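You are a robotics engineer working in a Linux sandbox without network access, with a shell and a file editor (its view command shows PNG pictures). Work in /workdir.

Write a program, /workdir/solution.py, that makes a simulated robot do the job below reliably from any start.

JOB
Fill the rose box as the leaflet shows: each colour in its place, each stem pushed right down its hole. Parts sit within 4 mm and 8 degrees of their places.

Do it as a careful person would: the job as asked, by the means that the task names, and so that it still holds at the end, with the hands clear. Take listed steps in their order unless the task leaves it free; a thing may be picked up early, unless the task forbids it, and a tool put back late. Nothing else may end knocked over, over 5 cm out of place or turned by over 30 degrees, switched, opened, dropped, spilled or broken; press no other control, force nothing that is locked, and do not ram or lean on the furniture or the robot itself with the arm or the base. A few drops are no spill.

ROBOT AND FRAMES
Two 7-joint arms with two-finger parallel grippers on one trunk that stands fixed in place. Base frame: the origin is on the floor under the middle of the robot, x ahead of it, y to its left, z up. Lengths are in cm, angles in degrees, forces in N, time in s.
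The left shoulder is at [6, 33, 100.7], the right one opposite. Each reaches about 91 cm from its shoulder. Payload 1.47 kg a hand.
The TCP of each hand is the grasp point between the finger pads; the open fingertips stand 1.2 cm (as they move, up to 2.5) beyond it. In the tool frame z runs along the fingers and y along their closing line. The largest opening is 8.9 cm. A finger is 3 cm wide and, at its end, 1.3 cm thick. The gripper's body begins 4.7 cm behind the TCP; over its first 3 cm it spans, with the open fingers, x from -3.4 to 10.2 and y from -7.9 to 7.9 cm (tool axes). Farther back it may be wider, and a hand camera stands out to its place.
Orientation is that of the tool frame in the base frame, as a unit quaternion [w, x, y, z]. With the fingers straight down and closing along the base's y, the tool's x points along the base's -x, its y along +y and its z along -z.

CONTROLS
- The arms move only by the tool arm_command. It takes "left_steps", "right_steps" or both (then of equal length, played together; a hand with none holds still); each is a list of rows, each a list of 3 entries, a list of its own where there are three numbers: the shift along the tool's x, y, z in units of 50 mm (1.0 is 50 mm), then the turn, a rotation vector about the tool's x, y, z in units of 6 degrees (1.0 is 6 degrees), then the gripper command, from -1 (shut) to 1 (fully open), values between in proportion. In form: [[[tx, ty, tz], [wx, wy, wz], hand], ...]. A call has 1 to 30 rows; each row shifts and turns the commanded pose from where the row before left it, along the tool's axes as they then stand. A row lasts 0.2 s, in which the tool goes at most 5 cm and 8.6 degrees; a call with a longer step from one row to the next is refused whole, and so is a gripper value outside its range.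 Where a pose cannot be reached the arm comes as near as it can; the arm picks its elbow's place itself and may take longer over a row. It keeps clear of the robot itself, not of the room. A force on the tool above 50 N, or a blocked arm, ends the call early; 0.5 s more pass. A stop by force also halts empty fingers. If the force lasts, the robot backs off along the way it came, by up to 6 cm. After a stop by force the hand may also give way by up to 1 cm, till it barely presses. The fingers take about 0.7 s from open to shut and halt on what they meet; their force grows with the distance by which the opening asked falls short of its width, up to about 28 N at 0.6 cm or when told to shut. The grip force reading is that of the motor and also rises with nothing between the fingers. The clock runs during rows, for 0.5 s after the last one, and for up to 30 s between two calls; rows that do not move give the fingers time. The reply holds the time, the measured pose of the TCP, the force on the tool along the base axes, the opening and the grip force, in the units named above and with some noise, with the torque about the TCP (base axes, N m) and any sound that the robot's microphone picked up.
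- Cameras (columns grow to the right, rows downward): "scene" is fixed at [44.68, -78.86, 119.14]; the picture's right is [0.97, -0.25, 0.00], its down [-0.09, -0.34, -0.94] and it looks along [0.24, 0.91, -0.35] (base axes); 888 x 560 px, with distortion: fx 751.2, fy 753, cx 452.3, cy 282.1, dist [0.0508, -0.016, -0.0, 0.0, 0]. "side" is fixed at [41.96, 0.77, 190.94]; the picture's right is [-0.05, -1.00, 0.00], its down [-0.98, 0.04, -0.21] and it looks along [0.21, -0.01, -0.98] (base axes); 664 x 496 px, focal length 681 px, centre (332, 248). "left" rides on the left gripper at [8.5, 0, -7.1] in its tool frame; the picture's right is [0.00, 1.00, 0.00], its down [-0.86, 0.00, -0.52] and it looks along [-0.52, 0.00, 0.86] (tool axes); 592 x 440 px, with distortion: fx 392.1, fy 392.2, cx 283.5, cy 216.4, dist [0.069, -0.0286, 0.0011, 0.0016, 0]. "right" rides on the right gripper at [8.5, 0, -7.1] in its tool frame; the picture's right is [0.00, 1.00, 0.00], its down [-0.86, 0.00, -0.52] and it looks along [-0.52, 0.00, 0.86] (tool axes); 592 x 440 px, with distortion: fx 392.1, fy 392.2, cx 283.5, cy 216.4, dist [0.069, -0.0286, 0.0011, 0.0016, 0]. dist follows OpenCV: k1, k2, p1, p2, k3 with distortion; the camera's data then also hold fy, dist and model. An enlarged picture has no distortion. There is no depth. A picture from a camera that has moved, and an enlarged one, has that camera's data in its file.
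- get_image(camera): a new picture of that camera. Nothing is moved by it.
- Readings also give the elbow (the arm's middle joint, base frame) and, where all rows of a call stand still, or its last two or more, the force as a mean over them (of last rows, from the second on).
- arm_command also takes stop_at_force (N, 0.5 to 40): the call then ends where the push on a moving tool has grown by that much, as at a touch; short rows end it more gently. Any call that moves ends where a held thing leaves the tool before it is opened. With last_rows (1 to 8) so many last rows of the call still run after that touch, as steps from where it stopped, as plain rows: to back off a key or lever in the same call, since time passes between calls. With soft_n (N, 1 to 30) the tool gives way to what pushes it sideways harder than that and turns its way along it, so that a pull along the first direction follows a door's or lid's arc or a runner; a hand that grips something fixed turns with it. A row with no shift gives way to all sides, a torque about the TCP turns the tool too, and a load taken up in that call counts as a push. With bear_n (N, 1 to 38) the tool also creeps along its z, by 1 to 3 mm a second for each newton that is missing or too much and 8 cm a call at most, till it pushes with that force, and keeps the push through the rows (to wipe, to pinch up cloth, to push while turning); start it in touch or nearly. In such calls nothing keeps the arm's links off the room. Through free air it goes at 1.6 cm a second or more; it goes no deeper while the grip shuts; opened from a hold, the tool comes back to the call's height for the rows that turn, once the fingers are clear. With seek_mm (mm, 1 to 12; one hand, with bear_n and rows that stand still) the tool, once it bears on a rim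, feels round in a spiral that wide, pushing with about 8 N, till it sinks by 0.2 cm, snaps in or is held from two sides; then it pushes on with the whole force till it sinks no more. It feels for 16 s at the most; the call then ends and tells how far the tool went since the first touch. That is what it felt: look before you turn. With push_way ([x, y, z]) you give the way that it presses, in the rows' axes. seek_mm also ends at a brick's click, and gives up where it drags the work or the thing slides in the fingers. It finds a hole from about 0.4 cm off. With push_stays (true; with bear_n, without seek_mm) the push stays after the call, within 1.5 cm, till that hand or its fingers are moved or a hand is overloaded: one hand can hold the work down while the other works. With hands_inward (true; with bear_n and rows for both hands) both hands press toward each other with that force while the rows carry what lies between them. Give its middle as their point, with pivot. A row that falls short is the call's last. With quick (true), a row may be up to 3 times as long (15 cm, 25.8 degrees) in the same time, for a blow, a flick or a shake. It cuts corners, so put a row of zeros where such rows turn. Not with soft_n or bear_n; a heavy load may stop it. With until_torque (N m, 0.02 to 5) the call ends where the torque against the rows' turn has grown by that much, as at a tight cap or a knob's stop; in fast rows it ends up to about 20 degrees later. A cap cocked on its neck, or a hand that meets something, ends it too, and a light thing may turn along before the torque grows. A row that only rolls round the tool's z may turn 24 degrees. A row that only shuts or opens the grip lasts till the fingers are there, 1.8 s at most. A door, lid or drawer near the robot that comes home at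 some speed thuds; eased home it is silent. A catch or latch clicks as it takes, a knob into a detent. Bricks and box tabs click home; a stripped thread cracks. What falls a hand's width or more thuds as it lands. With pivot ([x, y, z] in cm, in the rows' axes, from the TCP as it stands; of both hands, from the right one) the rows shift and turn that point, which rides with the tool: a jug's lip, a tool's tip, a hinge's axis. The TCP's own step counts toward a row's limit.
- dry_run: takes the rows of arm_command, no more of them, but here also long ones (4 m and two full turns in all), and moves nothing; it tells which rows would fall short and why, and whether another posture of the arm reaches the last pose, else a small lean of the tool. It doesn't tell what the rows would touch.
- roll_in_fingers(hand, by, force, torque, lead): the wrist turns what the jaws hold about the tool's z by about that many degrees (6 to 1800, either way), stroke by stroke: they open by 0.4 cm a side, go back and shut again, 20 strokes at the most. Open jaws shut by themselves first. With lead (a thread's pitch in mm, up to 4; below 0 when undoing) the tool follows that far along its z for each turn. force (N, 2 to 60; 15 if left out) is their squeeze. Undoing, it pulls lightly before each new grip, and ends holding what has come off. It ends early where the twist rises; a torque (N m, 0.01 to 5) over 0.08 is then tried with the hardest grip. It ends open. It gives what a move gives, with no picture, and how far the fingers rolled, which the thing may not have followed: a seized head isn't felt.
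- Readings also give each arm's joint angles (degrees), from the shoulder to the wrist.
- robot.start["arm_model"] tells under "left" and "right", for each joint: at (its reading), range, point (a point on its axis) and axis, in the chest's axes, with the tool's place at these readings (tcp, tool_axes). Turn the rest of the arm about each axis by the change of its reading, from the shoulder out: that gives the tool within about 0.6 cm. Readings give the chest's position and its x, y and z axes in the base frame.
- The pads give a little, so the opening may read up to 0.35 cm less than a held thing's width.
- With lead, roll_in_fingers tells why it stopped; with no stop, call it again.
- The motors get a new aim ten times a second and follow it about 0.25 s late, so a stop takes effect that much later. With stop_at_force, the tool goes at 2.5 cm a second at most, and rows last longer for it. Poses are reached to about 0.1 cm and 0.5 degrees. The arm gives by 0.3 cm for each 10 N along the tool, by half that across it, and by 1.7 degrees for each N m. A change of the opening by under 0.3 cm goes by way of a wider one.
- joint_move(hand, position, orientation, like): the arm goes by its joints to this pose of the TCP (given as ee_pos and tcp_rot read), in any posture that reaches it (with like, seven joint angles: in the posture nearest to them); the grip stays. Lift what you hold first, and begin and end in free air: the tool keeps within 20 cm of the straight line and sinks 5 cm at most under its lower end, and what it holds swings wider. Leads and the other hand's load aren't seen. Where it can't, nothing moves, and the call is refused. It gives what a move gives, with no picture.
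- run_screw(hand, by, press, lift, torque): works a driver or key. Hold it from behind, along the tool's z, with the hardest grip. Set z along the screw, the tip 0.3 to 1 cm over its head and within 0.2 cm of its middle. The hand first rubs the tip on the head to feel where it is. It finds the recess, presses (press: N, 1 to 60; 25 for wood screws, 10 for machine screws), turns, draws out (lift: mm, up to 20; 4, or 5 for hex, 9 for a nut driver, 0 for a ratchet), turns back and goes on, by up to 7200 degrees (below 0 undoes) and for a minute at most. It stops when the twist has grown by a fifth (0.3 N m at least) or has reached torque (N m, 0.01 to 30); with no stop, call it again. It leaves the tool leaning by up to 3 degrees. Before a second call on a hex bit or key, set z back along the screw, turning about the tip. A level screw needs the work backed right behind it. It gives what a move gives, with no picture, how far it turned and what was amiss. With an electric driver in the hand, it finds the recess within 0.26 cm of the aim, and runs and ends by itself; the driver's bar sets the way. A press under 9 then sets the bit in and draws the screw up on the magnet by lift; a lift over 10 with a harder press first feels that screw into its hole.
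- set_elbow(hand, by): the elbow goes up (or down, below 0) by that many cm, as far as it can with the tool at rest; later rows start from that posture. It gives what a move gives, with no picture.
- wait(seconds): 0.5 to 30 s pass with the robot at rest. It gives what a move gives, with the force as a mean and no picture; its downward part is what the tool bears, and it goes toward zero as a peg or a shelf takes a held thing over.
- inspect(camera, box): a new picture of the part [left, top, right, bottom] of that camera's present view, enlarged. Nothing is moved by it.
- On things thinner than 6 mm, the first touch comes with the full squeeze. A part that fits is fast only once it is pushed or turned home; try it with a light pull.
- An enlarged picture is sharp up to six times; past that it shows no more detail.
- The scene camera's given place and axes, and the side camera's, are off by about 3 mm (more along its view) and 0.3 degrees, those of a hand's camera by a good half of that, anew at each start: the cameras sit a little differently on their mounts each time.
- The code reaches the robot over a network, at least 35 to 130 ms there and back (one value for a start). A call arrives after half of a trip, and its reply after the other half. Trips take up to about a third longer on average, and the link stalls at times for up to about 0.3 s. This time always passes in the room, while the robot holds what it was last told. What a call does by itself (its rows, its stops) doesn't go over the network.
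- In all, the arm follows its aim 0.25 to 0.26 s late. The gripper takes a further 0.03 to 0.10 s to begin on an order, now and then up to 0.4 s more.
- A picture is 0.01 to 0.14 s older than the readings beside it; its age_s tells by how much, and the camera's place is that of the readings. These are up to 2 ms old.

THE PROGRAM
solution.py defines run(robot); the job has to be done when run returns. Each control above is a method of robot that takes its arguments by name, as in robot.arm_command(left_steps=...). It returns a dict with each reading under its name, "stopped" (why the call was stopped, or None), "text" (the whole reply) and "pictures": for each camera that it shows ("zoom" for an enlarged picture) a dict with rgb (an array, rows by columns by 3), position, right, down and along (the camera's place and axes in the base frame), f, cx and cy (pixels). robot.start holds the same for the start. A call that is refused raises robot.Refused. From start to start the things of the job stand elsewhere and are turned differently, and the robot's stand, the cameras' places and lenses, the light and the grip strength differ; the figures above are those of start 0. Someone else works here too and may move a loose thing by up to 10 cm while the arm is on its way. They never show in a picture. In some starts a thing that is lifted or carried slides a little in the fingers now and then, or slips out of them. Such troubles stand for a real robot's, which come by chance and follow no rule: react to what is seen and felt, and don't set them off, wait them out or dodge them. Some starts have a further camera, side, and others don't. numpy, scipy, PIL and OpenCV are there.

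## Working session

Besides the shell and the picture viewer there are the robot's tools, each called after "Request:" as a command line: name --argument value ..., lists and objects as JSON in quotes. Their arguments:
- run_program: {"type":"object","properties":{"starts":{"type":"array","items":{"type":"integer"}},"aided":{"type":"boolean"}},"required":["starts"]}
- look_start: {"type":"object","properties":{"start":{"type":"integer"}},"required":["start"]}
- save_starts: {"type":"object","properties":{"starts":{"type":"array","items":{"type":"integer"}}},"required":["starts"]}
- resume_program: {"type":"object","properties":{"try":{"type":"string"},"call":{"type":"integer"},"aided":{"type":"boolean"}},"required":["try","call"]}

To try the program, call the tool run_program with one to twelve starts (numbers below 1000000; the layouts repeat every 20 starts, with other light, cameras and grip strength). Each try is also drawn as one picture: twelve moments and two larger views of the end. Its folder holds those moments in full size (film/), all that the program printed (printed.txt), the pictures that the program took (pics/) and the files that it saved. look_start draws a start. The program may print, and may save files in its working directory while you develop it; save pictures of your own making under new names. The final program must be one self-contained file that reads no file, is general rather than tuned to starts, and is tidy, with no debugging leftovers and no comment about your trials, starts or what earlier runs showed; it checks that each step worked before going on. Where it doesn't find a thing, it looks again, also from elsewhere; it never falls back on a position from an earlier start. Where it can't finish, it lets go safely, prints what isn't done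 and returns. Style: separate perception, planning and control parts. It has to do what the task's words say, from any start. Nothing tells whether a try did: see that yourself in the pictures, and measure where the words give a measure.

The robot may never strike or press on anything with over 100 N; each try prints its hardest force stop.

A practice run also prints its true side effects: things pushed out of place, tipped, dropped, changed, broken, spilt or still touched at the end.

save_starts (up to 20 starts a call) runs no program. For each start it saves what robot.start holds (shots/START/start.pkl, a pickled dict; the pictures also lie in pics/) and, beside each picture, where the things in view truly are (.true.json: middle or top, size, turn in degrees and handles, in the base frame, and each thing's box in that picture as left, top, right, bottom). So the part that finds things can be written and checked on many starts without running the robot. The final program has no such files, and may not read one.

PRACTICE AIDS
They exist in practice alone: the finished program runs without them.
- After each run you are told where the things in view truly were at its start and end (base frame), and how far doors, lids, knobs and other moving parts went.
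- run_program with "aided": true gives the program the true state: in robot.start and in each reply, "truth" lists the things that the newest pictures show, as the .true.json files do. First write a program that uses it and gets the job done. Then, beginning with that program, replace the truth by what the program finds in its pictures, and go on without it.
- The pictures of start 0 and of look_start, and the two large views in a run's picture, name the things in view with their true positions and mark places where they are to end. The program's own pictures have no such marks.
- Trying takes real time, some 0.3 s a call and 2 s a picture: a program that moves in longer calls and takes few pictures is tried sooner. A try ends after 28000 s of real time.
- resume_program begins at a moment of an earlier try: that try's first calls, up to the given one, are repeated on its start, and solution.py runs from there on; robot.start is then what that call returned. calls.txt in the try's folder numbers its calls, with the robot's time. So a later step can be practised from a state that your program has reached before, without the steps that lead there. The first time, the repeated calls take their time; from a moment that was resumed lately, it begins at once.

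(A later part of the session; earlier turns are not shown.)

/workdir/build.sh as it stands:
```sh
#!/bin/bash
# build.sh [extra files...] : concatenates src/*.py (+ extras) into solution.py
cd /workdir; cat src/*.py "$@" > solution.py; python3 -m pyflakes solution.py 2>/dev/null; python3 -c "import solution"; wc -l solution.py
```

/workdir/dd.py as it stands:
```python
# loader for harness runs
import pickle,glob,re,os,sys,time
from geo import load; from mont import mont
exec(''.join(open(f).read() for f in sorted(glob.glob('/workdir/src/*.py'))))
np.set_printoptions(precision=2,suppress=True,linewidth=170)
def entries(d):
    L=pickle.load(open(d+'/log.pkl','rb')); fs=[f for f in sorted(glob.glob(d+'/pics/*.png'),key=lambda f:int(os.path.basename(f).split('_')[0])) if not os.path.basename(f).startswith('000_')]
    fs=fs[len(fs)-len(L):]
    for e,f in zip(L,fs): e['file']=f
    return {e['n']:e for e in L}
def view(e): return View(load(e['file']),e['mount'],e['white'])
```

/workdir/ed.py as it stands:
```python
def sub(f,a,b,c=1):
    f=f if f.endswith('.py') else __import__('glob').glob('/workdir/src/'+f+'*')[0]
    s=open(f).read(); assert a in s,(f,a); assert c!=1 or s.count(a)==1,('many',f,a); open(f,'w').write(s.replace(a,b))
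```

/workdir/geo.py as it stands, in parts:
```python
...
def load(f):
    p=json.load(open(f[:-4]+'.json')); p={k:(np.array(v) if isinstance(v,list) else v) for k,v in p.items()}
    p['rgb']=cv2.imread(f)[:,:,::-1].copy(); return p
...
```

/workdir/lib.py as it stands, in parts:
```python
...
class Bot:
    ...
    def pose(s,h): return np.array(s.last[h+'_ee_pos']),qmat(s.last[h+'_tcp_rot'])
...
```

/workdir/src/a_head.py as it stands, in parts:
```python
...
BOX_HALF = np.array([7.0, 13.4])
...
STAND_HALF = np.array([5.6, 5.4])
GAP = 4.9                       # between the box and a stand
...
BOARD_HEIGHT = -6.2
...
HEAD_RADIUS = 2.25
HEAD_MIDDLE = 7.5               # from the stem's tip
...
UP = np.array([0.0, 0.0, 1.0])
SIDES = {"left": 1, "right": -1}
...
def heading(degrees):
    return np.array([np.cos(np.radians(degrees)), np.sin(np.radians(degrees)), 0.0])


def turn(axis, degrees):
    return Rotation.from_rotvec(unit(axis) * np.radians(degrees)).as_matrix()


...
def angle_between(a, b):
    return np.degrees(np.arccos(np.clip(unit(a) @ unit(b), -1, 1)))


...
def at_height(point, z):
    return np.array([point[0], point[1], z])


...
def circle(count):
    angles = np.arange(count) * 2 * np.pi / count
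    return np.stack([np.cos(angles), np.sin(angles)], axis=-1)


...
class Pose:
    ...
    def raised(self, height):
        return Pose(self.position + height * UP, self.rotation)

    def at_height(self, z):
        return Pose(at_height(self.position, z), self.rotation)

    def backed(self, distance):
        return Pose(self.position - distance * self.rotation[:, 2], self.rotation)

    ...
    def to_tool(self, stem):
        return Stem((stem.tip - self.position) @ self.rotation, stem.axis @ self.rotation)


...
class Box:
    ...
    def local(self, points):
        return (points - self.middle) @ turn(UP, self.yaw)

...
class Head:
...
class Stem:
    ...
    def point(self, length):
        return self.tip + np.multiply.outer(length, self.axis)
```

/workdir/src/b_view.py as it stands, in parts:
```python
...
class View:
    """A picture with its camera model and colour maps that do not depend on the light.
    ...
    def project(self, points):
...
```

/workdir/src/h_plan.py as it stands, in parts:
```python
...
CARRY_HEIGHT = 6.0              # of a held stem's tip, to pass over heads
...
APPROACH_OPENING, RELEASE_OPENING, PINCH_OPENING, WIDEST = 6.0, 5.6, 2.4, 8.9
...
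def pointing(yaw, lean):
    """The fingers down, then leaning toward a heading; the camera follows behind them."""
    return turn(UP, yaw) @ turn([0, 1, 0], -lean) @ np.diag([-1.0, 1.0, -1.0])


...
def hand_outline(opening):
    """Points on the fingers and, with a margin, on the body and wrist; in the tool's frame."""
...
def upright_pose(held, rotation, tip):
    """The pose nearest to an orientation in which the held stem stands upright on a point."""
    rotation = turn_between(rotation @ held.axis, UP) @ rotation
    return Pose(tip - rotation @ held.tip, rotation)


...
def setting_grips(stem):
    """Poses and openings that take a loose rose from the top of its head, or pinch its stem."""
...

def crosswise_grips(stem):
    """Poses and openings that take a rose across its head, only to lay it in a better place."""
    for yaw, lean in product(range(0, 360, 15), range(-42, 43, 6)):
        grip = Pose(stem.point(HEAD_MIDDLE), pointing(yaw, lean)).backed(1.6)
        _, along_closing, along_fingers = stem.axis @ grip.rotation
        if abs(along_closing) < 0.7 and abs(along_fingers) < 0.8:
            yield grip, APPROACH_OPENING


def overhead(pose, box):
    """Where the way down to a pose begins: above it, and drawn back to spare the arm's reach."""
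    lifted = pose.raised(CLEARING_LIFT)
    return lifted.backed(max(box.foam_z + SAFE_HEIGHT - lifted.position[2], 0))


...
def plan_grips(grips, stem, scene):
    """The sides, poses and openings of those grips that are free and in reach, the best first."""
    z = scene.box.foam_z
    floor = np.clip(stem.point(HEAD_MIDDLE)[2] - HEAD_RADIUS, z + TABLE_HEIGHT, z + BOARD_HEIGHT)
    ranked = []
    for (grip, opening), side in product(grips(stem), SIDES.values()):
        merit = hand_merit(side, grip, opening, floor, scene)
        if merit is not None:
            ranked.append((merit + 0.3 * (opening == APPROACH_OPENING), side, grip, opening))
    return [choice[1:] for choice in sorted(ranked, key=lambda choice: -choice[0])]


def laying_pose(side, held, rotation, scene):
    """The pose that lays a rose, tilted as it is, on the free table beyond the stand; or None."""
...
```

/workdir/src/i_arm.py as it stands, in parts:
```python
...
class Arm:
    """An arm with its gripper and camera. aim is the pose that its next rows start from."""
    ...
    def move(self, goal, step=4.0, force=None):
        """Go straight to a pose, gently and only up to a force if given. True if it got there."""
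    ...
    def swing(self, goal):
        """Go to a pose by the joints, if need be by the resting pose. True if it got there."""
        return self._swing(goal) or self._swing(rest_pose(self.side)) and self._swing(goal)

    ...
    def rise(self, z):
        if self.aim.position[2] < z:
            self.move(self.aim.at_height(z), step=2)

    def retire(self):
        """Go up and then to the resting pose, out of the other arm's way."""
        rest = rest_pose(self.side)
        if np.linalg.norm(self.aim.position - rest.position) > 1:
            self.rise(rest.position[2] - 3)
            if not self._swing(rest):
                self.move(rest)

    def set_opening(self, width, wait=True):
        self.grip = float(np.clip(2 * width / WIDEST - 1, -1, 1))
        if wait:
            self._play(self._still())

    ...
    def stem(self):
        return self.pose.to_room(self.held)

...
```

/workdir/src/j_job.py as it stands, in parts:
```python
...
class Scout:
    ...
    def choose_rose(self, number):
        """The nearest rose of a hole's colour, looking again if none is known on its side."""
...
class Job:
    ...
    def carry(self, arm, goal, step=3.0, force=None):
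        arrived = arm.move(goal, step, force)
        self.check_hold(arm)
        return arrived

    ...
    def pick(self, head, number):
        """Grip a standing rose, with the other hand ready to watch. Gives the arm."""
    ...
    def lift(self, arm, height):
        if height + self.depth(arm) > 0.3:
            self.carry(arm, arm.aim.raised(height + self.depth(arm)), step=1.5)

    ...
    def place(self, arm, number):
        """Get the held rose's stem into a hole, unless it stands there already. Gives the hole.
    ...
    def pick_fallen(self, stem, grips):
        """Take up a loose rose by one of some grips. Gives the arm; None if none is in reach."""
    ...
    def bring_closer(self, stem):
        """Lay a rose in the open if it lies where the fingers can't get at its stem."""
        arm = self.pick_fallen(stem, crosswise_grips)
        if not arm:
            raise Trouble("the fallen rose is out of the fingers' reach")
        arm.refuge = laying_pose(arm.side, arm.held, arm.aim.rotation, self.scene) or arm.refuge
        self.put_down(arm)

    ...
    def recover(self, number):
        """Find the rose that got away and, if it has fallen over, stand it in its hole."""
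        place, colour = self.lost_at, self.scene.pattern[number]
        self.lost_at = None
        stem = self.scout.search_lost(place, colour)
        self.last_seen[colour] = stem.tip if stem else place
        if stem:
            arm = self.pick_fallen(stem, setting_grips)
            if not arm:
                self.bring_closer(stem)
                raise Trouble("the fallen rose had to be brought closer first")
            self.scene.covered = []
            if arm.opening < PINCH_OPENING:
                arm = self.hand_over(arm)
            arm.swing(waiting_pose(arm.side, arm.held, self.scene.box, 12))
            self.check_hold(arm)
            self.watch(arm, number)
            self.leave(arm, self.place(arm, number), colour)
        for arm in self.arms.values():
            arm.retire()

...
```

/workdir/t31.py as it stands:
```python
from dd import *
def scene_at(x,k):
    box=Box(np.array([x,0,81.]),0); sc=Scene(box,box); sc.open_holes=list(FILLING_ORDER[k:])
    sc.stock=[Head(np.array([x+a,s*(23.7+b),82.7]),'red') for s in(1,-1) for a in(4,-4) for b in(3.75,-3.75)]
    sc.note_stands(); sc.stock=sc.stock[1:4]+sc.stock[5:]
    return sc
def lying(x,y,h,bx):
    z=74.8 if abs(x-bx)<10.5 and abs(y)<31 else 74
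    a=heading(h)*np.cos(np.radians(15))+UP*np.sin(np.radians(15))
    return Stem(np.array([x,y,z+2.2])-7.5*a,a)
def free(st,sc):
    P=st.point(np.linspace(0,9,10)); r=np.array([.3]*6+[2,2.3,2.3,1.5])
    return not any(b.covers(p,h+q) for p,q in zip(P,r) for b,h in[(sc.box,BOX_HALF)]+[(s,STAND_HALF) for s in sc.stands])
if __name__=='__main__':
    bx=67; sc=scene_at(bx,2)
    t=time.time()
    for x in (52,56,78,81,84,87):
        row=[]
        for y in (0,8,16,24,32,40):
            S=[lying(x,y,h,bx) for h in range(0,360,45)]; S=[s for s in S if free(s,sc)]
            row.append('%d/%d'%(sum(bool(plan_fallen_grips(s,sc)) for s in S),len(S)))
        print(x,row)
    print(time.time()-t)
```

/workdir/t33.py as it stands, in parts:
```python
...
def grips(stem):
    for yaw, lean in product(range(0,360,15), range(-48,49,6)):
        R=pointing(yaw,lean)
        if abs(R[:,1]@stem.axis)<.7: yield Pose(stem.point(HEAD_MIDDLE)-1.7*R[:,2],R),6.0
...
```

Request:
run_program --starts '[1,3,8,10,12,18]' --aided true

```text
start 1: the program ran to its end; ended at 450 s after 337 calls; force stops 0; side effects: none; picture: runs/034_start1/film.png
truly, at the start (base frame, cm): rose box middle [69.5, 0.4, 78.3], turned -90.0 degrees; red rose middle [65.4, -27.1, 79.7], turned -90.0 degrees; pink rose middle [65.7, 20.4, 79.7], turned -90.0 degrees; white rose middle [73.7, 20.3, 79.7], turned -90.0 degrees; pink rose middle [73.4, -19.7, 79.7], turned -90.0 degrees; pink rose middle [73.7, 27.8, 79.7], turned -90.0 degrees; white rose middle [65.4, -19.6, 79.7], turned -90.0 degrees; pink rose middle [73.4, -27.2, 79.7], turned -90.0 degrees; red rose middle [65.7, 27.9, 79.7], turned -90.0 degrees; flower stand middle [69.7, 24.1, 77.5], turned -90.0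 degrees
truly, at the end (base frame, cm): rose box middle [69.6, 0.5, 78.3], turned -90.0 degrees; red rose middle [66.3, -9.1, 80.5], turned -93.0 degrees; pink rose middle [72.9, 3.7, 80.5], turned -90.0 degrees; white rose middle [66.4, 3.7, 80.5], turned -90.0 degrees; pink rose middle [72.7, -9.1, 80.5], turned 134.0 degrees; pink rose middle [66.5, 10.1, 80.5], turned -90.0 degrees; white rose middle [72.8, -2.7, 80.5], turned -95.0 degrees; pink rose middle [66.4, -2.6, 80.5], turned -90.0 degrees; red rose middle [72.9, 10.1, 80.5], turned -90.0 degrees; flower stand middle [69.7, 24.1, 77.5], turned -91.0 degrees; flower stand middle [69.4, -23.3, 77.5], turned -90.0 degrees
drop 4 carry
Hole 4: the rose slipped out of the fingers.
Hole 4: the other hand did not get the rose.
drop 8 lift
Hole 8: the rose slipped out of the fingers.
The box is filled.

start 3: the program ran to its end; ended at 351 s after 299 calls; force stops 0; side effects: none; picture: runs/034_start3/film.png
truly, at the start (base frame, cm): rose box middle [65.7, 0.1, 78.3], turned -90.0 degrees; red rose middle [61.9, -27.4, 79.7], turned -90.0 degrees; pink rose middle [61.6, 20.1, 79.7], turned -90.0 degrees; white rose middle [69.6, 20.2, 79.7], turned -90.0 degrees; pink rose middle [69.8, -19.8, 79.7], turned -90.0 degrees; pink rose middle [69.6, 27.7, 79.7], turned -90.0 degrees; white rose middle [61.8, -19.9, 79.7], turned -90.0 degrees; pink rose middle [69.9, -27.3, 79.7], turned -90.0 degrees; red rose middle [61.6, 27.6, 79.7], turned -90.0 degrees
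truly, at the end (base frame, cm): rose box middle [65.8, 0.1, 78.3], turned -90.0 degrees; red rose middle [62.6, -9.5, 80.5], turned -90.0 degrees; pink rose middle [69.0, 3.4, 80.5], turned -90.0 degrees; white rose middle [62.6, 3.3, 80.5], turned -90.0 degrees; pink rose middle [69.1, -9.4, 80.5], turned -90.0 degrees; pink rose middle [66.0, 16.5, 76.6], turned -94.0 degrees; white rose middle [69.0, -3.0, 80.5], turned -90.0 degrees; pink rose middle [62.6, -3.1, 80.5], turned -90.0 degrees; red rose middle [69.0, 9.8, 80.5], turned -88.0 degrees; flower stand middle [65.6, 23.9, 77.5], turned -90.0 degrees; flower stand middle [65.8, -23.6, 77.5], turned -90.0 degrees; rose box project board middle [65.7, 0.1, 74.4], turned -90.0 degrees
drop 1 carry
Hole 1: the rose slipped out of the fingers.
drop 5 carry
Hole 5: the rose slipped out of the fingers.
Hole 5: the fallen rose is out of the fingers' reach.
Hole 5: no pink rose was found.
Hole 5: the fallen rose is out of the fingers' reach.
Hole 5: no pink rose was found.
Not done: holes 5

start 8: the program ran to its end; ended at 421 s after 331 calls; force stops 0; side effects: none; picture: runs/034_start8/film.png
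truly, at the start (base frame, cm): rose box middle [67.1, -0.6, 78.3], turned -92.0 degrees; red rose middle [62.1, -28.0, 79.7], turned -92.0 degrees; pink rose middle [63.7, 19.5, 79.7], turned -92.0 degrees; white rose middle [71.7, 19.2, 79.7], turned -92.0 degrees; pink rose middle [70.4, -20.7, 79.7], turned -92.0 degrees; pink rose middle [72.0, 26.7, 79.7], turned -92.0 degrees; white rose middle [62.4, -20.5, 79.7], turned -92.0 degrees; pink rose middle [70.1, -28.2, 79.7], turned -92.0 degrees; red rose middle [64.0, 27.0, 79.7], turned -92.0 degrees
truly, at the end (base frame, cm): rose box middle [67.2, -0.6, 78.3], turned -92.0 degrees; red rose middle [63.6, -10.0, 80.5], turned -93.0 degrees; pink rose middle [70.6, 2.5, 80.5], turned -92.0 degrees; white rose middle [64.1, 2.7, 80.5], turned -92.0 degrees; pink rose middle [70.0, -10.3, 80.5], turned -93.0 degrees; pink rose middle [64.3, 9.1, 80.5], turned 131.0 degrees; white rose middle [70.3, -4.0, 80.5], turned -92.0 degrees; pink rose middle [63.9, -3.7, 80.5], turned 166.0 degrees; red rose middle [70.8, 8.8, 80.5], turned -91.0 degrees; flower stand middle [66.2, -24.3, 77.5], turned -92.0 degrees; flower stand middle [67.9, 23.1, 77.5], turned -92.0 degrees; rose box project board middle [67.1, -0.6, 74.4], turned -92.0 degrees
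drop 7 carry
Hole 7: the rose slipped out of the fingers.
drop 5 carry
Hole 5: the rose slipped out of the fingers.
The box is filled.

start 10: the program ran to its end; ended at 1079 s after 859 calls; force stops 0; side effects: none; picture: runs/034_start10/film.png
truly, at the start (base frame, cm): rose box middle [68.7, -0.4, 78.3], turned -94.0 degrees; red rose middle [62.7, -27.6, 79.7], turned -94.0 degrees; pink rose middle [66.2, 19.8, 79.7], turned -94.0 degrees; white rose middle [74.2, 19.2, 79.7], turned -94.0 degrees; pink rose middle [71.2, -20.7, 79.7], turned -94.0 degrees; pink rose middle [74.7, 26.7, 79.7], turned -94.0 degrees; white rose middle [63.2, -20.1, 79.7], turned -94.0 degrees; pink rose middle [70.6, -28.2, 79.7], turned -94.0 degrees; red rose middle [66.7, 27.3, 79.7], turned -94.0 degrees
truly, at the end (base frame, cm): rose box middle [68.7, -0.5, 78.3], turned -94.0 degrees; red rose middle [64.9, -9.8, 80.5], turned -95.0 degrees; pink rose middle [72.2, 2.5, 80.5], turned -94.0 degrees; white rose middle [65.8, 2.9, 80.5], turned -94.0 degrees; pink rose middle [71.3, -10.3, 80.5], turned -95.0 degrees; pink rose middle [65.4, -3.4, 80.5], turned -94.0 degrees; white rose middle [71.7, -3.9, 80.5], turned -95.0 degrees; pink rose middle [110.9, -15.8, 75.8], turned 81.0 degrees; red rose middle [72.7, 8.9, 80.5], turned -94.0 degrees; flower stand middle [66.9, -24.1, 77.5], turned -95.0 degrees; flower stand middle [70.5, 23.3, 77.5], turned -94.0 degrees
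drop 7 carry
Hole 7: the rose slipped out of the fingers.
Hole 5: no pink rose was found.
Hole 5: no pink rose was found.
Not done: holes 5

start 12: the program ran to its end; ended at 362 s after 297 calls; force stops 0; side effects: none; picture: runs/034_start12/film.png
truly, at the start (base frame, cm): rose box middle [67.7, -0.1, 78.3], turned -86.0 degrees; red rose middle [65.8, -27.9, 79.7], turned -86.0 degrees; pink rose middle [62.2, 19.5, 79.7], turned -86.0 degrees; white rose middle [70.2, 20.1, 79.7], turned -86.0 degrees; pink rose middle [73.2, -19.8, 79.7], turned -86.0 degrees; pink rose middle [69.6, 27.6, 79.7], turned -86.0 degrees; white rose middle [65.2, -20.4, 79.7], turned -86.0 degrees; pink rose middle [73.8, -27.3, 79.7], turned -86.0 degrees; red rose middle [61.6, 27.0, 79.7], turned -86.0 degrees
truly, at the end (base frame, cm): rose box middle [67.7, -0.1, 78.3], turned -86.0 degrees; red rose middle [65.2, -9.9, 80.5], turned -86.0 degrees; pink rose middle [70.7, 3.3, 80.5], turned -86.0 degrees; white rose middle [64.3, 2.8, 80.5], turned -86.0 degrees; pink rose middle [71.7, -9.4, 80.5], turned 51.0 degrees; pink rose middle [63.8, 9.2, 80.5], turned -86.0 degrees; white rose middle [71.2, -3.1, 80.5], turned -86.0 degrees; pink rose middle [64.8, -3.5, 80.5], turned -99.0 degrees; red rose middle [70.2, 9.7, 80.5], turned -86.0 degrees; flower stand middle [65.8, 23.5, 77.5], turned -86.0 degrees; flower stand middle [69.5, -23.8, 77.5], turned -86.0 degrees
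drop 4 carry
Hole 4: the rose slipped out of the fingers.
drop 7 carry
Hole 7: the rose slipped out of the fingers.
The box is filled.

start 18: the program ran to its end; ended at 360 s after 290 calls; force stops 0; side effects: none; picture: runs/034_start18/film.png
truly, at the start (base frame, cm): rose box middle [69.6, 0.0, 78.3], turned -91.0 degrees; red rose middle [65.2, -27.4, 79.7], turned -91.0 degrees; pink rose middle [65.8, 20.1, 79.7], turned -91.0 degrees; white rose middle [73.8, 20.0, 79.7], turned -91.0 degrees; pink rose middle [73.3, -20.0, 79.7], turned -91.0 degrees; pink rose middle [73.9, 27.5, 79.7], turned -91.0 degrees; white rose middle [65.3, -19.9, 79.7], turned -91.0 degrees; pink rose middle [73.2, -27.5, 79.7], turned -91.0 degrees; red rose middle [65.9, 27.6, 79.7], turned -91.0 degrees
truly, at the end (base frame, cm): rose box middle [69.6, 0.0, 78.3], turned -91.0 degrees; red rose middle [66.3, -9.5, 80.5], turned -91.0 degrees; pink rose middle [72.9, 3.2, 80.5], turned -90.0 degrees; white rose middle [66.4, 3.2, 80.5], turned -90.0 degrees; pink rose middle [72.7, -9.7, 80.5], turned -91.0 degrees; pink rose middle [66.6, 9.7, 80.5], turned 133.0 degrees; white rose middle [72.8, -3.2, 80.5], turned -91.0 degrees; pink rose middle [66.3, -3.2, 80.5], turned -91.0 degrees; red rose middle [73.0, 9.6, 80.5], turned -88.0 degrees; flower stand middle [69.4, -23.8, 77.5], turned -91.0 degrees; flower stand middle [69.8, 23.8, 77.5], turned -91.0 degrees
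drop 1 hover
Hole 1: the rose slipped out of the fingers.
drop 5 hover
Hole 5: the rose slipped out of the fingers.
The box is filled.
```

```bash
cd /workdir && grep -n -E "DROPPED|> recover|bring_closer|find_fallen|   T " runs/034_start3/log.txt | sed -n 1,200p | awk '/DROPPED/{c++} c==2' | head -14 | cut -c1-150; grep -A6 "<! bring_closer" runs/034_start3/log.txt | head -8 | cut -c1-100; sed -n '255,262p' runs/034_start3/calls.txt | cut -c1-100; for d in 031_start21 032_start16 032_start7; do grep -A4 "<! bring_closer" runs/$d/log.txt | sed -n 4,5p | cut -c1-60; done; head -3 runs/034_start3/calls.txt | cut -c1-100
```

```text
357:DROPPED
365:> recover [4]
371:   T 226 [('p', [66.0, 16.5, 76.6], -94.0, 83)]
373:   T 228 [('p', [66.0, 16.5, 76.6], -94.0, 83)]
375:   T 230 [('p', [66.0, 16.5, 76.6], -94.0, 83)]
376:   ~ find_fallen [[View#226 View#228 View#230]] -> Stem[61.52 17.27 76.55][56.6 -8.7]z0.02
378:   T 232 [('p', [66.0, 16.5, 76.6], -94.0, 83)]
380:   T 234 [('p', [66.0, 16.5, 76.6], -94.0, 83)]
382:   T 236 [('p', [66.0, 16.5, 76.6], -94.0, 83)]
383:   ~ find_fallen [[View#232 View#234 View#236]] -> Stem[61.94 17.85 79.14][ 50.7 -14.5]z-0.39
387:> bring_closer [Stem[61.94 17.85 79.14][ 50.7 -14.5]z-0.39]
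389:<! bring_closer Trouble("the fallen rose is out of the fingers' reach")
397:   T 241 [('p', [66.0, 16.5, 76.6], -94.0, 83)]
400:   T 243 [('p', [66.0, 16.5, 76.6], -94.0, 83)]
<! bring_closer Trouble("the fallen rose is out of the fingers' reach")
<! recover Trouble("the fallen rose is out of the fingers' reach")
> free_hands []
237 l arm_c 284.3 [66.07, 16.85, 95.95] F [0.0, -0.8, 0.1] op 8.89 0.1 j 138.5 
238 l arm_c 285.1 [66.07, 16.85, 95.95] F [0.6, -0.6, 0.5] op 8.89 0.1 j 138.5 
239 r arm_c 285.9 [50.05, -29.96, 103.02] F [-0.2, 0.2, -0.6] op 8.87 0.1 j 122.7 
> choose_rose [4]
--
255 299.5 s get_image
256 301.1 s arm_command
257 301.2 s get_image
258 303.3 s arm_command
259 303.4 s get_image
260 305.4 s arm_command
261 305.6 s get_image
262 307.1 s joint_move
96 l arm_c 122.2 [50.0, 30.0, 102.99] F [0.9, 0.0, 0.0] op 8
97 r arm_c 123.3 [69.71, -12.58, 95.97] F [0.3, 0.1, 0.2] op
132 l arm_c 207.5 [67.85, 19.75, 95.84] F [-0.4, -0.4, 0.1] 
133 l arm_c 208.4 [67.84, 19.75, 95.84] F [-1.5, 0.6, 0.2] o
127 l arm_c 161.2 [66.26, 13.01, 95.97] F [0.6, -1.0, 0.8] o
128 r arm_c 162.0 [49.97, -30.03, 102.98] F [0.7, -0.7, 0.6]
1 2.2 s joint_move
2 3.2 s arm_command
3 5.6 s joint_move
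```

```bash
cd /workdir && cat > x11.py <<'E'

def run(robot):
    np.set_printoptions(precision=2,suppress=True)
    arms = {side: Arm(robot, hand) for hand, side in SIDES.items()}
    arm=arms[1]
    def truth(tag):
        r=robot.get_image(camera='left'); T=[(t['centre'],t['yaw'],t['tilt']) for t in r['truth'] if t['name'].endswith('rose') and t['tilt']>4]
        print(tag,arm.pose.position,arm.force,arm.opening,T)
    head=np.array([68.95,16.0,76.97])
    arm.rise(100); arm.set_opening(6)
    g=Pose(head+[0,0,2.3],pointing(-90,0))
    print(arm.swing(g.at_height(100))); arm.move(g.raised(8)); truth('over')
    print(arm.move(g.raised(-.5),force=3)); truth('down')
    arm.move(arm.aim.raised(.15))
    for w in (4.6,4.0,3.4,2.8):
        arm.set_opening(w); truth('w%.1f'%w)
        if arm.opening>w+.15: break
    arm.move(arm.aim.raised(3),step=.7); truth('up3')
    arm.move(arm.aim.raised(9),step=1.5); truth('up12')
    arm.set_opening(0); truth('shut')
    arm.move(arm.aim.raised(5),step=3); truth('up17')
    robot.get_image(camera='scene')
E
./build.sh x11.py
```

```text
1635 solution.py
```

Request:
resume_program --try "034_start3" --call 239 --aided true

```text
start 3: the program ran to its end; ended at 303 s after 25 calls; force stops 0; side effects: none; picture: runs/035_start3/film.png
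truly, at the start (base frame, cm): rose box middle [65.7, 0.1, 78.3], turned -90.0 degrees; red rose middle [61.9, -27.4, 79.7], turned -90.0 degrees; pink rose middle [61.6, 20.1, 79.7], turned -90.0 degrees; white rose middle [69.6, 20.2, 79.7], turned -90.0 degrees; pink rose middle [69.8, -19.8, 79.7], turned -90.0 degrees; pink rose middle [69.6, 27.7, 79.7], turned -90.0 degrees; white rose middle [61.8, -19.9, 79.7], turned -90.0 degrees; pink rose middle [69.9, -27.3, 79.7], turned -90.0 degrees; red rose middle [61.6, 27.6, 79.7], turned -90.0 degrees
truly, at the end (base frame, cm): rose box middle [65.7, 0.1, 78.3], turned -90.0 degrees; red rose middle [62.6, -9.5, 80.5], turned -90.0 degrees; pink rose middle [69.0, 3.4, 80.5], turned -89.0 degrees; white rose middle [62.6, 3.3, 80.5], turned -90.0 degrees; pink rose middle [69.1, -9.5, 80.5], turned -90.0 degrees; pink rose middle [78.5, 15.3, 79.0], turned -81.0 degrees; white rose middle [69.0, -3.1, 80.5], turned -90.0 degrees; pink rose middle [62.5, -3.2, 80.5], turned -90.0 degrees; red rose middle [61.1, 15.8, 79.3], turned 90.0 degrees; flower stand middle [65.6, 23.9, 77.5], turned -90.0 degrees; rose box project board middle [65.7, 0.1, 74.4], turned -90.0 degrees; flower stand middle [65.9, -23.6, 77.5], turned -90.0 degrees; rose box leaflet middle [95.6, -0.6, 87.3], turned -74.0 degrees
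True
over [68.93 16.06 87.19] [ 0.   0.3 -0.8] 6.0 [([78.5, 15.3, 79.0], -81.0, 141), ([61.1, 15.8, 79.3], 90.0, 180)]
True
down [68.96 15.97 78.73] [0.  0.1 0.7] 6.0 [([78.5, 15.3, 79.0], -81.0, 141), ([61.1, 15.8, 79.3], 90.0, 180)]
w4.6 [68.96 15.97 78.84] [ 0.6 -0.3 -0.1] 4.6 [([78.5, 15.3, 79.0], -81.0, 141), ([61.1, 15.8, 79.3], 90.0, 180)]
w4.0 [68.96 15.97 78.84] [-0.6 -0.7  0.5] 4.0 [([78.5, 15.3, 79.0], -81.0, 141), ([61.1, 15.8, 79.3], 90.0, 180)]
w3.4 [68.96 15.97 78.84] [0.3 0.1 0.3] 3.4 [([78.5, 15.3, 79.0], -81.0, 141), ([61.1, 15.8, 79.3], 90.0, 180)]
w2.8 [68.97 15.97 78.84] [ 0.5 -0.6  0. ] 2.78 [([78.5, 15.3, 79.0], -81.0, 141), ([61.1, 15.8, 79.3], 90.0, 180)]
up3 [68.95 16.03 81.99] [ 0.6  0.5 -0.2] 2.78 [([78.5, 15.3, 79.0], -81.0, 141), ([61.1, 15.8, 79.3], 90.0, 180)]
up12 [68.91 15.99 90.91] [0.1 0.1 1. ] 2.78 [([78.5, 15.3, 79.0], -81.0, 141), ([61.1, 15.8, 79.3], 90.0, 180)]
shut [68.91 16.   90.95] [0.5 0.8 1. ] 0.0 [([78.5, 15.3, 79.0], -81.0, 141), ([61.1, 15.8, 79.3], 90.0, 180)]
up17 [68.94 16.01 95.97] [ 0.6  0.2 -0.8] 0.0 [([78.5, 15.3, 79.0], -81.0, 141), ([61.1, 15.8, 79.3], 90.0, 180)]
```

```bash
cd /workdir && cat > x11.py <<'E'

def topple(job,arm,x,way):
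    b=job.scene.box
    job.lift(arm,CARRY_HEIGHT)
    tip=b.middle+turn(UP,b.yaw)@[x,arm.side*15.85,CARRY_HEIGHT]
    p=upright_pose(arm.held,pointing(-arm.side*90+b.yaw,15),tip)
    rot=turn(heading(b.yaw+90),way*14)@p.rotation
    p=Pose(tip-rot@arm.held.tip,rot); job.carry(arm,p)
    job.carry(arm,p.raised(-CARRY_HEIGHT+BOARD_HEIGHT+0.2),force=4)
    arm.set_opening(8); arm.rise(98)
def run(robot):
    np.set_printoptions(precision=2,suppress=True)
    arms = {side: Arm(robot, hand) for hand, side in SIDES.items()}
    job=Job(arms)
    for number,x,way in((1,-3,1),(2,3,-1)):
        arm=job.pick(job.scout.choose_rose(number),number); arms[-arm.side].retire(); topple(job,arm,x,way)
        def truth(tag):
            r=robot.get_image(camera=arm.hand); T=[(t['centre'],t['yaw'],t['tilt']) for t in r['truth'] if t['name'].endswith('rose') and t['tilt']>4 and t['centre'][1]*arm.side>0]
            print(tag,arm.pose.position,arm.force,arm.opening,T); return T
        T=truth('toppled')
        if not T or not 70<T[0][2]<100 or abs(T[0][0][0]-job.scene.box.middle[0])>8: arm.retire(); continue
        head=np.array(T[0][0])+[3*way,0,.37]; b=job.scene.box; l=b.local(head); l[1]=arm.side*15.85; head=b.middle+turn(UP,b.yaw)@l
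        arm.rise(100); arm.set_opening(6)
        g=Pose(head+[0,0,2.3],pointing(-90*arm.side+b.yaw,-4))
        arm.move(g.at_height(100)); arm.move(g.raised(8))
        print(arm.move(g.raised(-.5),force=3)); truth('down')
        arm.move(arm.aim.raised(.15))
        for w in (4.4,3.8,3.2,2.6):
            arm.set_opening(w); truth('w%.1f'%w)
            if arm.opening>w+.15: break
        arm.move(arm.aim.raised(3),step=.7); truth('up3')
        arm.move(arm.aim.raised(9),step=1.5); truth('up12')
        arm.set_opening(0); truth('shut')
        arm.move(arm.aim.raised(5),step=3); truth('up17')
        robot.get_image(camera='scene')
        arm.move(Pose(np.array([64,arm.side*42,100.]),arm.aim.rotation)); arm.move(arm.aim.at_height(79)); arm.set_opening(7); arm.retire()
E
./build.sh x11.py
```

```text
1649 solution.py
```

Request:
run_program --starts '[3,5]' --aided true

```text
start 3: the program ran to its end; ended at 143 s after 105 calls; force stops 0; side effects: none; picture: runs/036_start3/film.png
truly, at the start (base frame, cm): rose box middle [65.7, 0.1, 78.3], turned -90.0 degrees; red rose middle [61.9, -27.4, 79.7], turned -90.0 degrees; pink rose middle [61.6, 20.1, 79.7], turned -90.0 degrees; white rose middle [69.6, 20.2, 79.7], turned -90.0 degrees; pink rose middle [69.8, -19.8, 79.7], turned -90.0 degrees; pink rose middle [69.6, 27.7, 79.7], turned -90.0 degrees; white rose middle [61.8, -19.9, 79.7], turned -90.0 degrees; pink rose middle [69.9, -27.3, 79.7], turned -90.0 degrees; red rose middle [61.6, 27.6, 79.7], turned -90.0 degrees
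truly, at the end (base frame, cm): rose box middle [65.7, 0.1, 78.3], turned -90.0 degrees; red rose middle [61.9, -27.4, 79.7], turned -90.0 degrees; pink rose middle [61.6, 42.5, 75.8], turned -102.0 degrees; white rose middle [69.6, 20.3, 79.7], turned -88.0 degrees; pink rose middle [69.8, -19.8, 79.7], turned -90.0 degrees; pink rose middle [69.6, 27.7, 79.7], turned -90.0 degrees; white rose middle [67.7, -42.1, 75.8], turned -80.0 degrees; pink rose middle [69.9, -27.3, 79.7], turned -90.0 degrees; red rose middle [61.6, 27.6, 79.7], turned -90.0 degrees; flower stand middle [65.6, 23.9, 77.5], turned -90.0 degrees; flower stand middle [65.8, -23.6, 77.5], turned -90.0 degrees; rose box project board middle [65.7, 0.1, 74.4], turned -90.0 degrees
toppled [64.78 16.15 98.05] [-0.1  0.7 -0.5] 8.0 [([65.8, 16.4, 76.6], -102.0, 83)]
True
down [68.78 15.96 78.73] [-0.9  0.2 -0.1] 6.01 [([65.7, 16.6, 76.4], -105.0, 79)]
w4.4 [68.78 15.94 78.84] [-1.3  0.3 -0.1] 4.39 [([66.3, 16.6, 76.2], -109.0, 74)]
w3.8 [68.76 15.94 78.88] [ 1.5 -0.7  0.7] 4.26 [([66.3, 16.6, 76.2], -109.0, 74)]
up3 [68.79 15.96 81.89] [ 0.5  0.3 -0.4] 4.26 [([66.3, 16.6, 79.2], -109.0, 74)]
up12 [68.81 15.98 90.88] [ 0.7  0.2 -0.1] 4.26 [([66.4, 16.6, 88.2], -109.0, 74)]
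shut [68.82 15.99 90.88] [-0.4  1.   0.9] 4.26 [([66.4, 16.6, 88.2], -109.0, 74)]
up17 [68.76 15.98 95.82] [ 0.3 -0.2  0.4] 4.26 [([66.3, 16.6, 93.1], -109.0, 74)]
toppled [ 66.68 -15.76  97.89] [-0.9 -1.2 -0.3] 8.02 [([65.9, -15.9, 76.6], -78.0, 83)]
True
down [ 62.93 -15.77  78.71] [ 0.6 -0.8  0.4] 5.99 [([66.0, -16.0, 76.3], -72.0, 78)]
w4.4 [ 62.9  -15.76  78.86] [-0.2  0.6 -0.4] 4.41 [([65.4, -16.0, 76.2], -68.0, 74)]
w3.8 [ 62.9  -15.75  78.88] [-0.6 -0.1  1.4] 4.22 [([65.4, -16.0, 76.2], -67.0, 74)]
up3 [ 62.87 -15.73  81.89] [ 0.3 -0.9  0.3] 4.22 [([65.3, -16.0, 79.2], -67.0, 74)]
up12 [ 62.88 -15.76  90.81] [ 0.  -0.8  0.3] 4.22 [([65.3, -16.0, 88.1], -67.0, 74)]
shut [ 62.88 -15.77  90.81] [ 0.3 -0.4  0.4] 4.22 [([65.3, -16.0, 88.1], -67.0, 74)]
up17 [ 62.91 -15.81  95.87] [-0.2  0.4  0.1] 4.22 [([65.4, -16.1, 93.1], -67.0, 74)]

start 5: the program ran to its end; ended at 88 s after 58 calls; force stops 0; side effects: none; picture: runs/036_start5/film.png
truly, at the start (base frame, cm): rose box middle [67.2, 0.2, 78.3], turned -90.0 degrees; red rose middle [63.1, -27.3, 79.7], turned -90.0 degrees; pink rose middle [63.4, 20.2, 79.7], turned -90.0 degrees; white rose middle [71.4, 20.2, 79.7], turned -90.0 degrees; pink rose middle [71.1, -19.8, 79.7], turned -90.0 degrees; pink rose middle [71.4, 27.7, 79.7], turned -90.0 degrees; white rose middle [63.1, -19.8, 79.7], turned -90.0 degrees; pink rose middle [71.1, -27.3, 79.7], turned -90.0 degrees; red rose middle [63.4, 27.7, 79.7], turned -90.0 degrees; flower stand middle [67.4, 23.9, 77.5], turned -90.0 degrees
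truly, at the end (base frame, cm): rose box middle [67.2, 0.2, 78.3], turned -90.0 degrees; red rose middle [63.1, -27.3, 79.7], turned -90.0 degrees; pink rose middle [74.3, 15.9, 79.3], turned -56.0 degrees; white rose middle [71.4, 20.2, 79.7], turned -90.0 degrees; pink rose middle [71.1, -19.8, 79.7], turned -90.0 degrees; pink rose middle [71.4, 27.7, 79.7], turned -90.0 degrees; white rose middle [65.0, -15.0, 78.3], turned -127.0 degrees; pink rose middle [71.1, -27.3, 79.7], turned -90.0 degrees; red rose middle [63.4, 27.7, 79.7], turned -90.0 degrees; flower stand middle [67.4, 23.9, 77.5], turned -90.0 degrees; flower stand middle [67.1, -23.6, 77.5], turned -90.0 degrees; rose box project board middle [67.2, 0.2, 74.4], turned -90.0 degrees
toppled [66.67 15.95 98.14] [-0.2  0.2  0.5] 8.01 [([74.3, 15.9, 79.3], -56.0, 180)]
toppled [ 67.85 -15.71  97.99] [-0.4  0.1 -0.1] 8.0 [([65.0, -15.0, 78.3], -127.0, 112)]
```

```bash
cd /workdir && python3 - <<'E'
from ed import sub
sub('h_','''    """Points on the fingers and, with a margin, on the body and wrist; in the tool's frame."""''','''    """Points on the fingers, their links, the body, camera and wrist; in the tool's frame."""''')
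sub('h_','''    body = product(np.linspace(-3.4, 10.2, 8), np.linspace(-7.9, 7.9, 9), (-3.9, -8))
    wrist = [(*point, z) for point in 6 * circle(16) for z in (-12, -17, -22)]
    return np.array([*fingers, *body, *wrist])
''','''    links = product((-1.5, 1.5), np.linspace(-7.9, 7.9, 9), [-3.9])
    body = product(np.linspace(-3.4, 3.4, 5), np.linspace(-7.9, 7.9, 9), (-4.7, -8))
    camera = product(np.linspace(5, 10.4, 4), (-2.8, 0, 2.8), (-5.5, -9))
    wrist = [(*point, z) for point in 6 * circle(16) for z in (-12, -17, -22)]
    return np.array([*fingers, *links, *body, *camera, *wrist])
''')
E
cat > t40.py <<'E'
from dd import *
ims=[]
for s,h in((0,'right'),(5,'left'),(7,'left'),(10,'right'),(16,'right'),(18,'right')):
    st=pickle.load(open(f'shots/{s}/start.pkl','rb')); v=View(st['pictures']['scene'])
    R=Rotation.from_quat(np.roll(st[h+'_tcp_rot'],-1)).as_matrix(); P=np.array(st[h+'_ee_pos'])
    o=hand_outline(8.9); o=o[o[:,2]>-10]; px=v.project(P+o@R.T); c=px.mean(0); r=int(np.ptp(px,axis=0).max()*.65)
    k=500/(2*r); M=np.array([[k,0,250-k*c[0]],[0,k,250-k*c[1]]])
    im=cv2.warpAffine((255*(v.rgb[...,::-1]/255)**.6).astype(np.uint8),M,(500,500))
    for p,q in zip(px,o):
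        if q[2]>-6: cv2.circle(im,tuple((M@[*p,1]).astype(int).tolist()),2,(0,255,255) if q[0]>4 else (0,0,255) if q[2]<-4 else (0,255,0),-1)
    ims.append(im)
cv2.imwrite('m.png',np.vstack([np.hstack(ims[:3]),np.hstack(ims[3:])]))
E
python3 t40.py
```

```text
(no output)
```

View /workdir/m.png

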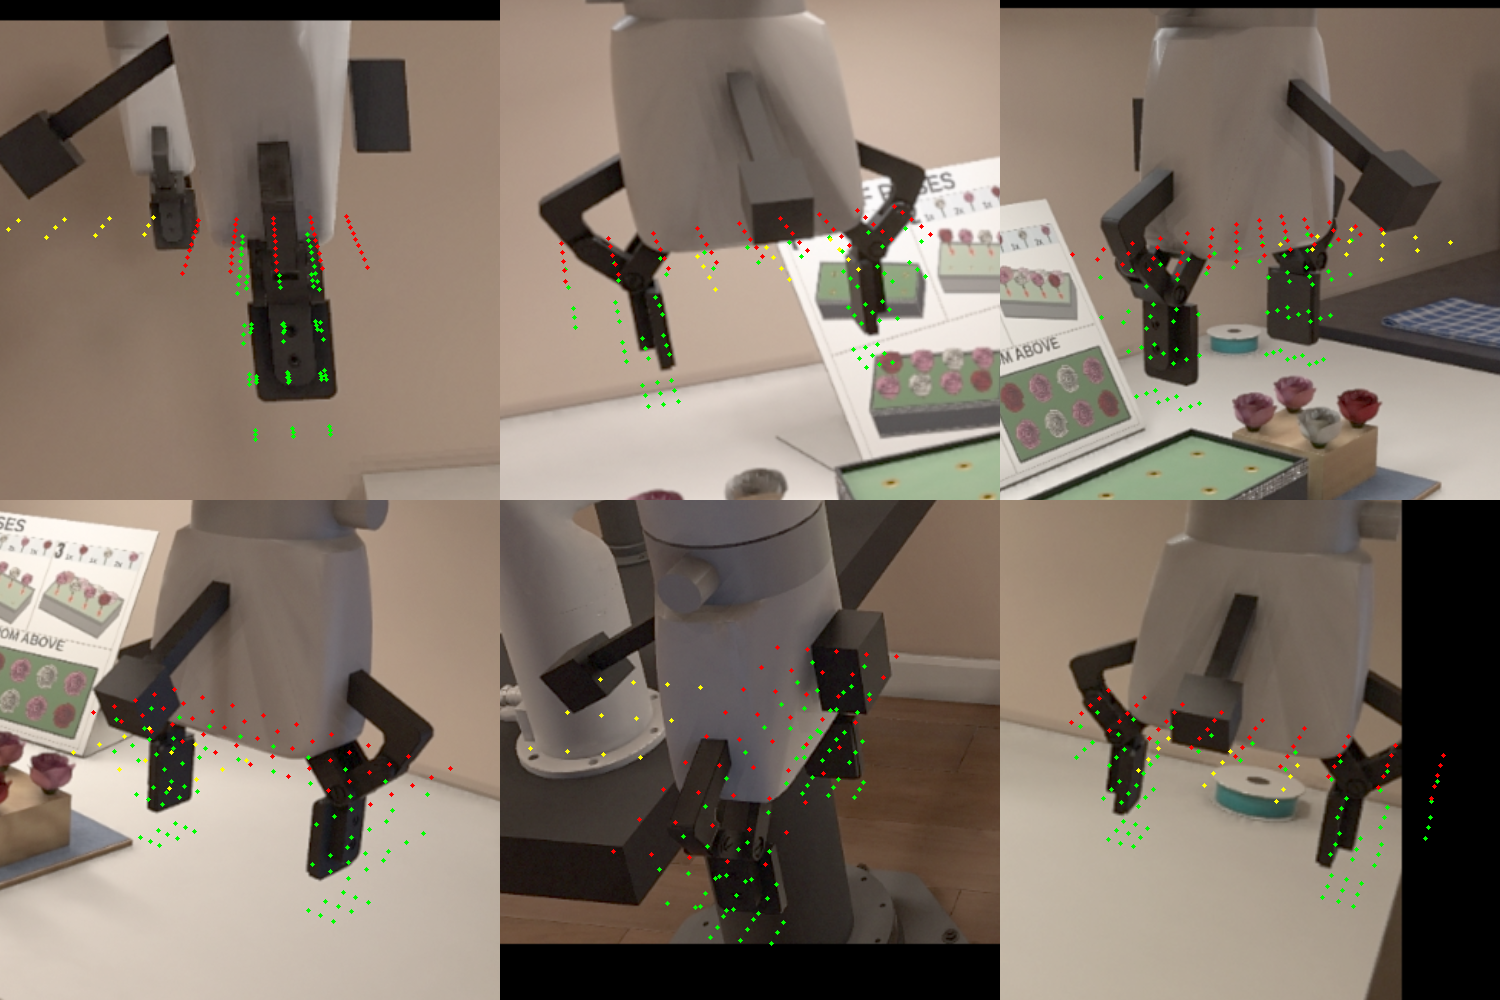

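```bash
cd /workdir && python3 - <<'E'
from ed import sub
sub('h_','''    body = product(np.linspace(-3.4, 3.4, 5), np.linspace(-7.9, 7.9, 9), (-4.7, -8))
''','''    body = [(x, y, z) for z, half in [(-4.7, 2.7), (-8, 3.6)]
            for x, y in product(np.linspace(-half, half, 5), np.linspace(-7.9, 7.9, 9))]
''')
s=open('src/h_plan.py').read()
i=s.index('def crosswise_grips'); j=s.index('def overhead')
s=s[:i]+'''def lifting_grips(stem, box):
    """Poses and openings that take a head from above, only to lay the rose in a better place."""
    for yaw, lean in product(range(0, 360, 15), range(-42, 43, 6)):
        grip = Pose(stem.point(HEAD_MIDDLE), pointing(box.yaw + yaw, lean)).backed(1.9)
        if abs(stem.axis @ grip.rotation[:, 2]) < 0.8:
            yield grip, APPROACH_OPENING


def settled(stem, box):
    """A rose whose head is down between the box and a stand can only lie midway between them."""
    head = box.local(stem.point(HEAD_MIDDLE))
    bed = [head[0], np.copysign(BOX_HALF[1] + GAP / 2, head[1]), BOARD_HEIGHT + HEAD_RADIUS]
    if abs(head[0]) > STAND_HALF[0] + 1 or np.linalg.norm(bed - head) > 1.8:
        return stem
    return Stem(stem.tip + turn(UP, box.yaw) @ (bed - head), stem.axis)


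'''+s[j:]
s=s.replace('product(grips(stem), SIDES.values())','product(grips, SIDES.values())')
open('src/h_plan.py','w').write(s)
sub('j_','''        arm = self.pick_fallen(stem, crosswise_grips)
''','''        stem = settled(stem, self.scene.box)
        arm = self.pick_fallen(stem, lifting_grips(stem, self.scene.box))
''')
sub('j_','self.pick_fallen(stem, setting_grips)','self.pick_fallen(stem, setting_grips(stem))')
E
awk 'length>100' src/*.py
cat > t41.py <<'E'
from t31 import *
def code(s,sc):
    if plan_grips(setting_grips(s),s,sc): return 'S'
    s=settled(s,sc.box); g=plan_grips(lifting_grips(s,sc.box),s,sc)
    if not g: return '-'
    side,grip,_=g[0]; held=grip.to_tool(s); p=laying_pose(side,held,grip.rotation,sc)
    return 'c' if not p else 'C%d/%d'%(len(g),angle_between(grip.rotation[:,2],-UP))
for bx in(66,70.5):
  for k in(0,1,6,7):
    sc=scene_at(bx,k); sc.stock=sc.stock[:3] if k<2 else []
    sc.stock=[Head(np.array([bx+a,y,82.7]),'red') for a,y in([(4,19.95),(4,27.45),(-4,27.45)] if k<2 else [(4,27.45)][:7-k])]
    row=[]
    for x in(-7.5,-5,-2,1,3,5,7.5):
        for h in(8,172):
            a=heading(h)*.99+UP*.12; row.append(code(Stem(np.array([bx+x,15.9,77.])-7.5*a,a),sc))
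    print(bx,k,*row)
sc=scene_at(66,2); t=time.time()
for x,y in((52,0),(56,8),(76,-14),(77,5),(79,-5),(81,7),(84,-3)):
    print(x,y,[code(s,sc) for s in(lying(x,y,h,66) for h in range(0,360,60)) if free(s,sc)])
print(time.time()-t)
E
time python3 t41.py
```

```text
66 0 S C8/0 S - - - - - - - - S - S
66 1 S C8/0 S - - - - - - - - S - S
66 6 S C10/0 S C8/0 C6/0 C6/0 C4/5 C4/5 C4/5 C4/5 C4/5 S C3/0 S
66 7 S C8/0 S C6/0 C6/0 C6/0 C6/0 C6/0 C6/5 C6/5 C6/5 S C5/5 S
70.5 0 S C6/0 S - - - - - - - - - - S
70.5 1 S C6/0 S - - - - - - - - - - S
70.5 6 S C8/0 S C8/0 C6/5 C6/5 C4/5 C4/5 C3/0 C3/0 - - - S
70.5 7 S C7/0 S C6/0 C6/5 C6/5 C6/5 C6/5 C5/5 C5/5 - - - S
52 0 ['S', 'S', 'S', 'S', 'S']
56 8 ['S', 'S', 'S']
76 -14 ['C2/5', 'C2/5', 'C2/5', 'C2/5']
77 5 ['-', '-', '-', '-', '-']
79 -5 ['C2/17', 'C2/17', 'C2/17', 'C2/17', 'C2/17']
81 7 ['C4/24', 'C4/24', 'C4/24', 'C4/24', 'C4/24', 'C4/24']
84 -3 ['C6/36', 'C6/36', 'C6/36', 'C5/36', 'C6/36', 'C6/36']
20.827643156051636
real	2m27.964s
user	2m27.600s
sys	0m0.101s
```

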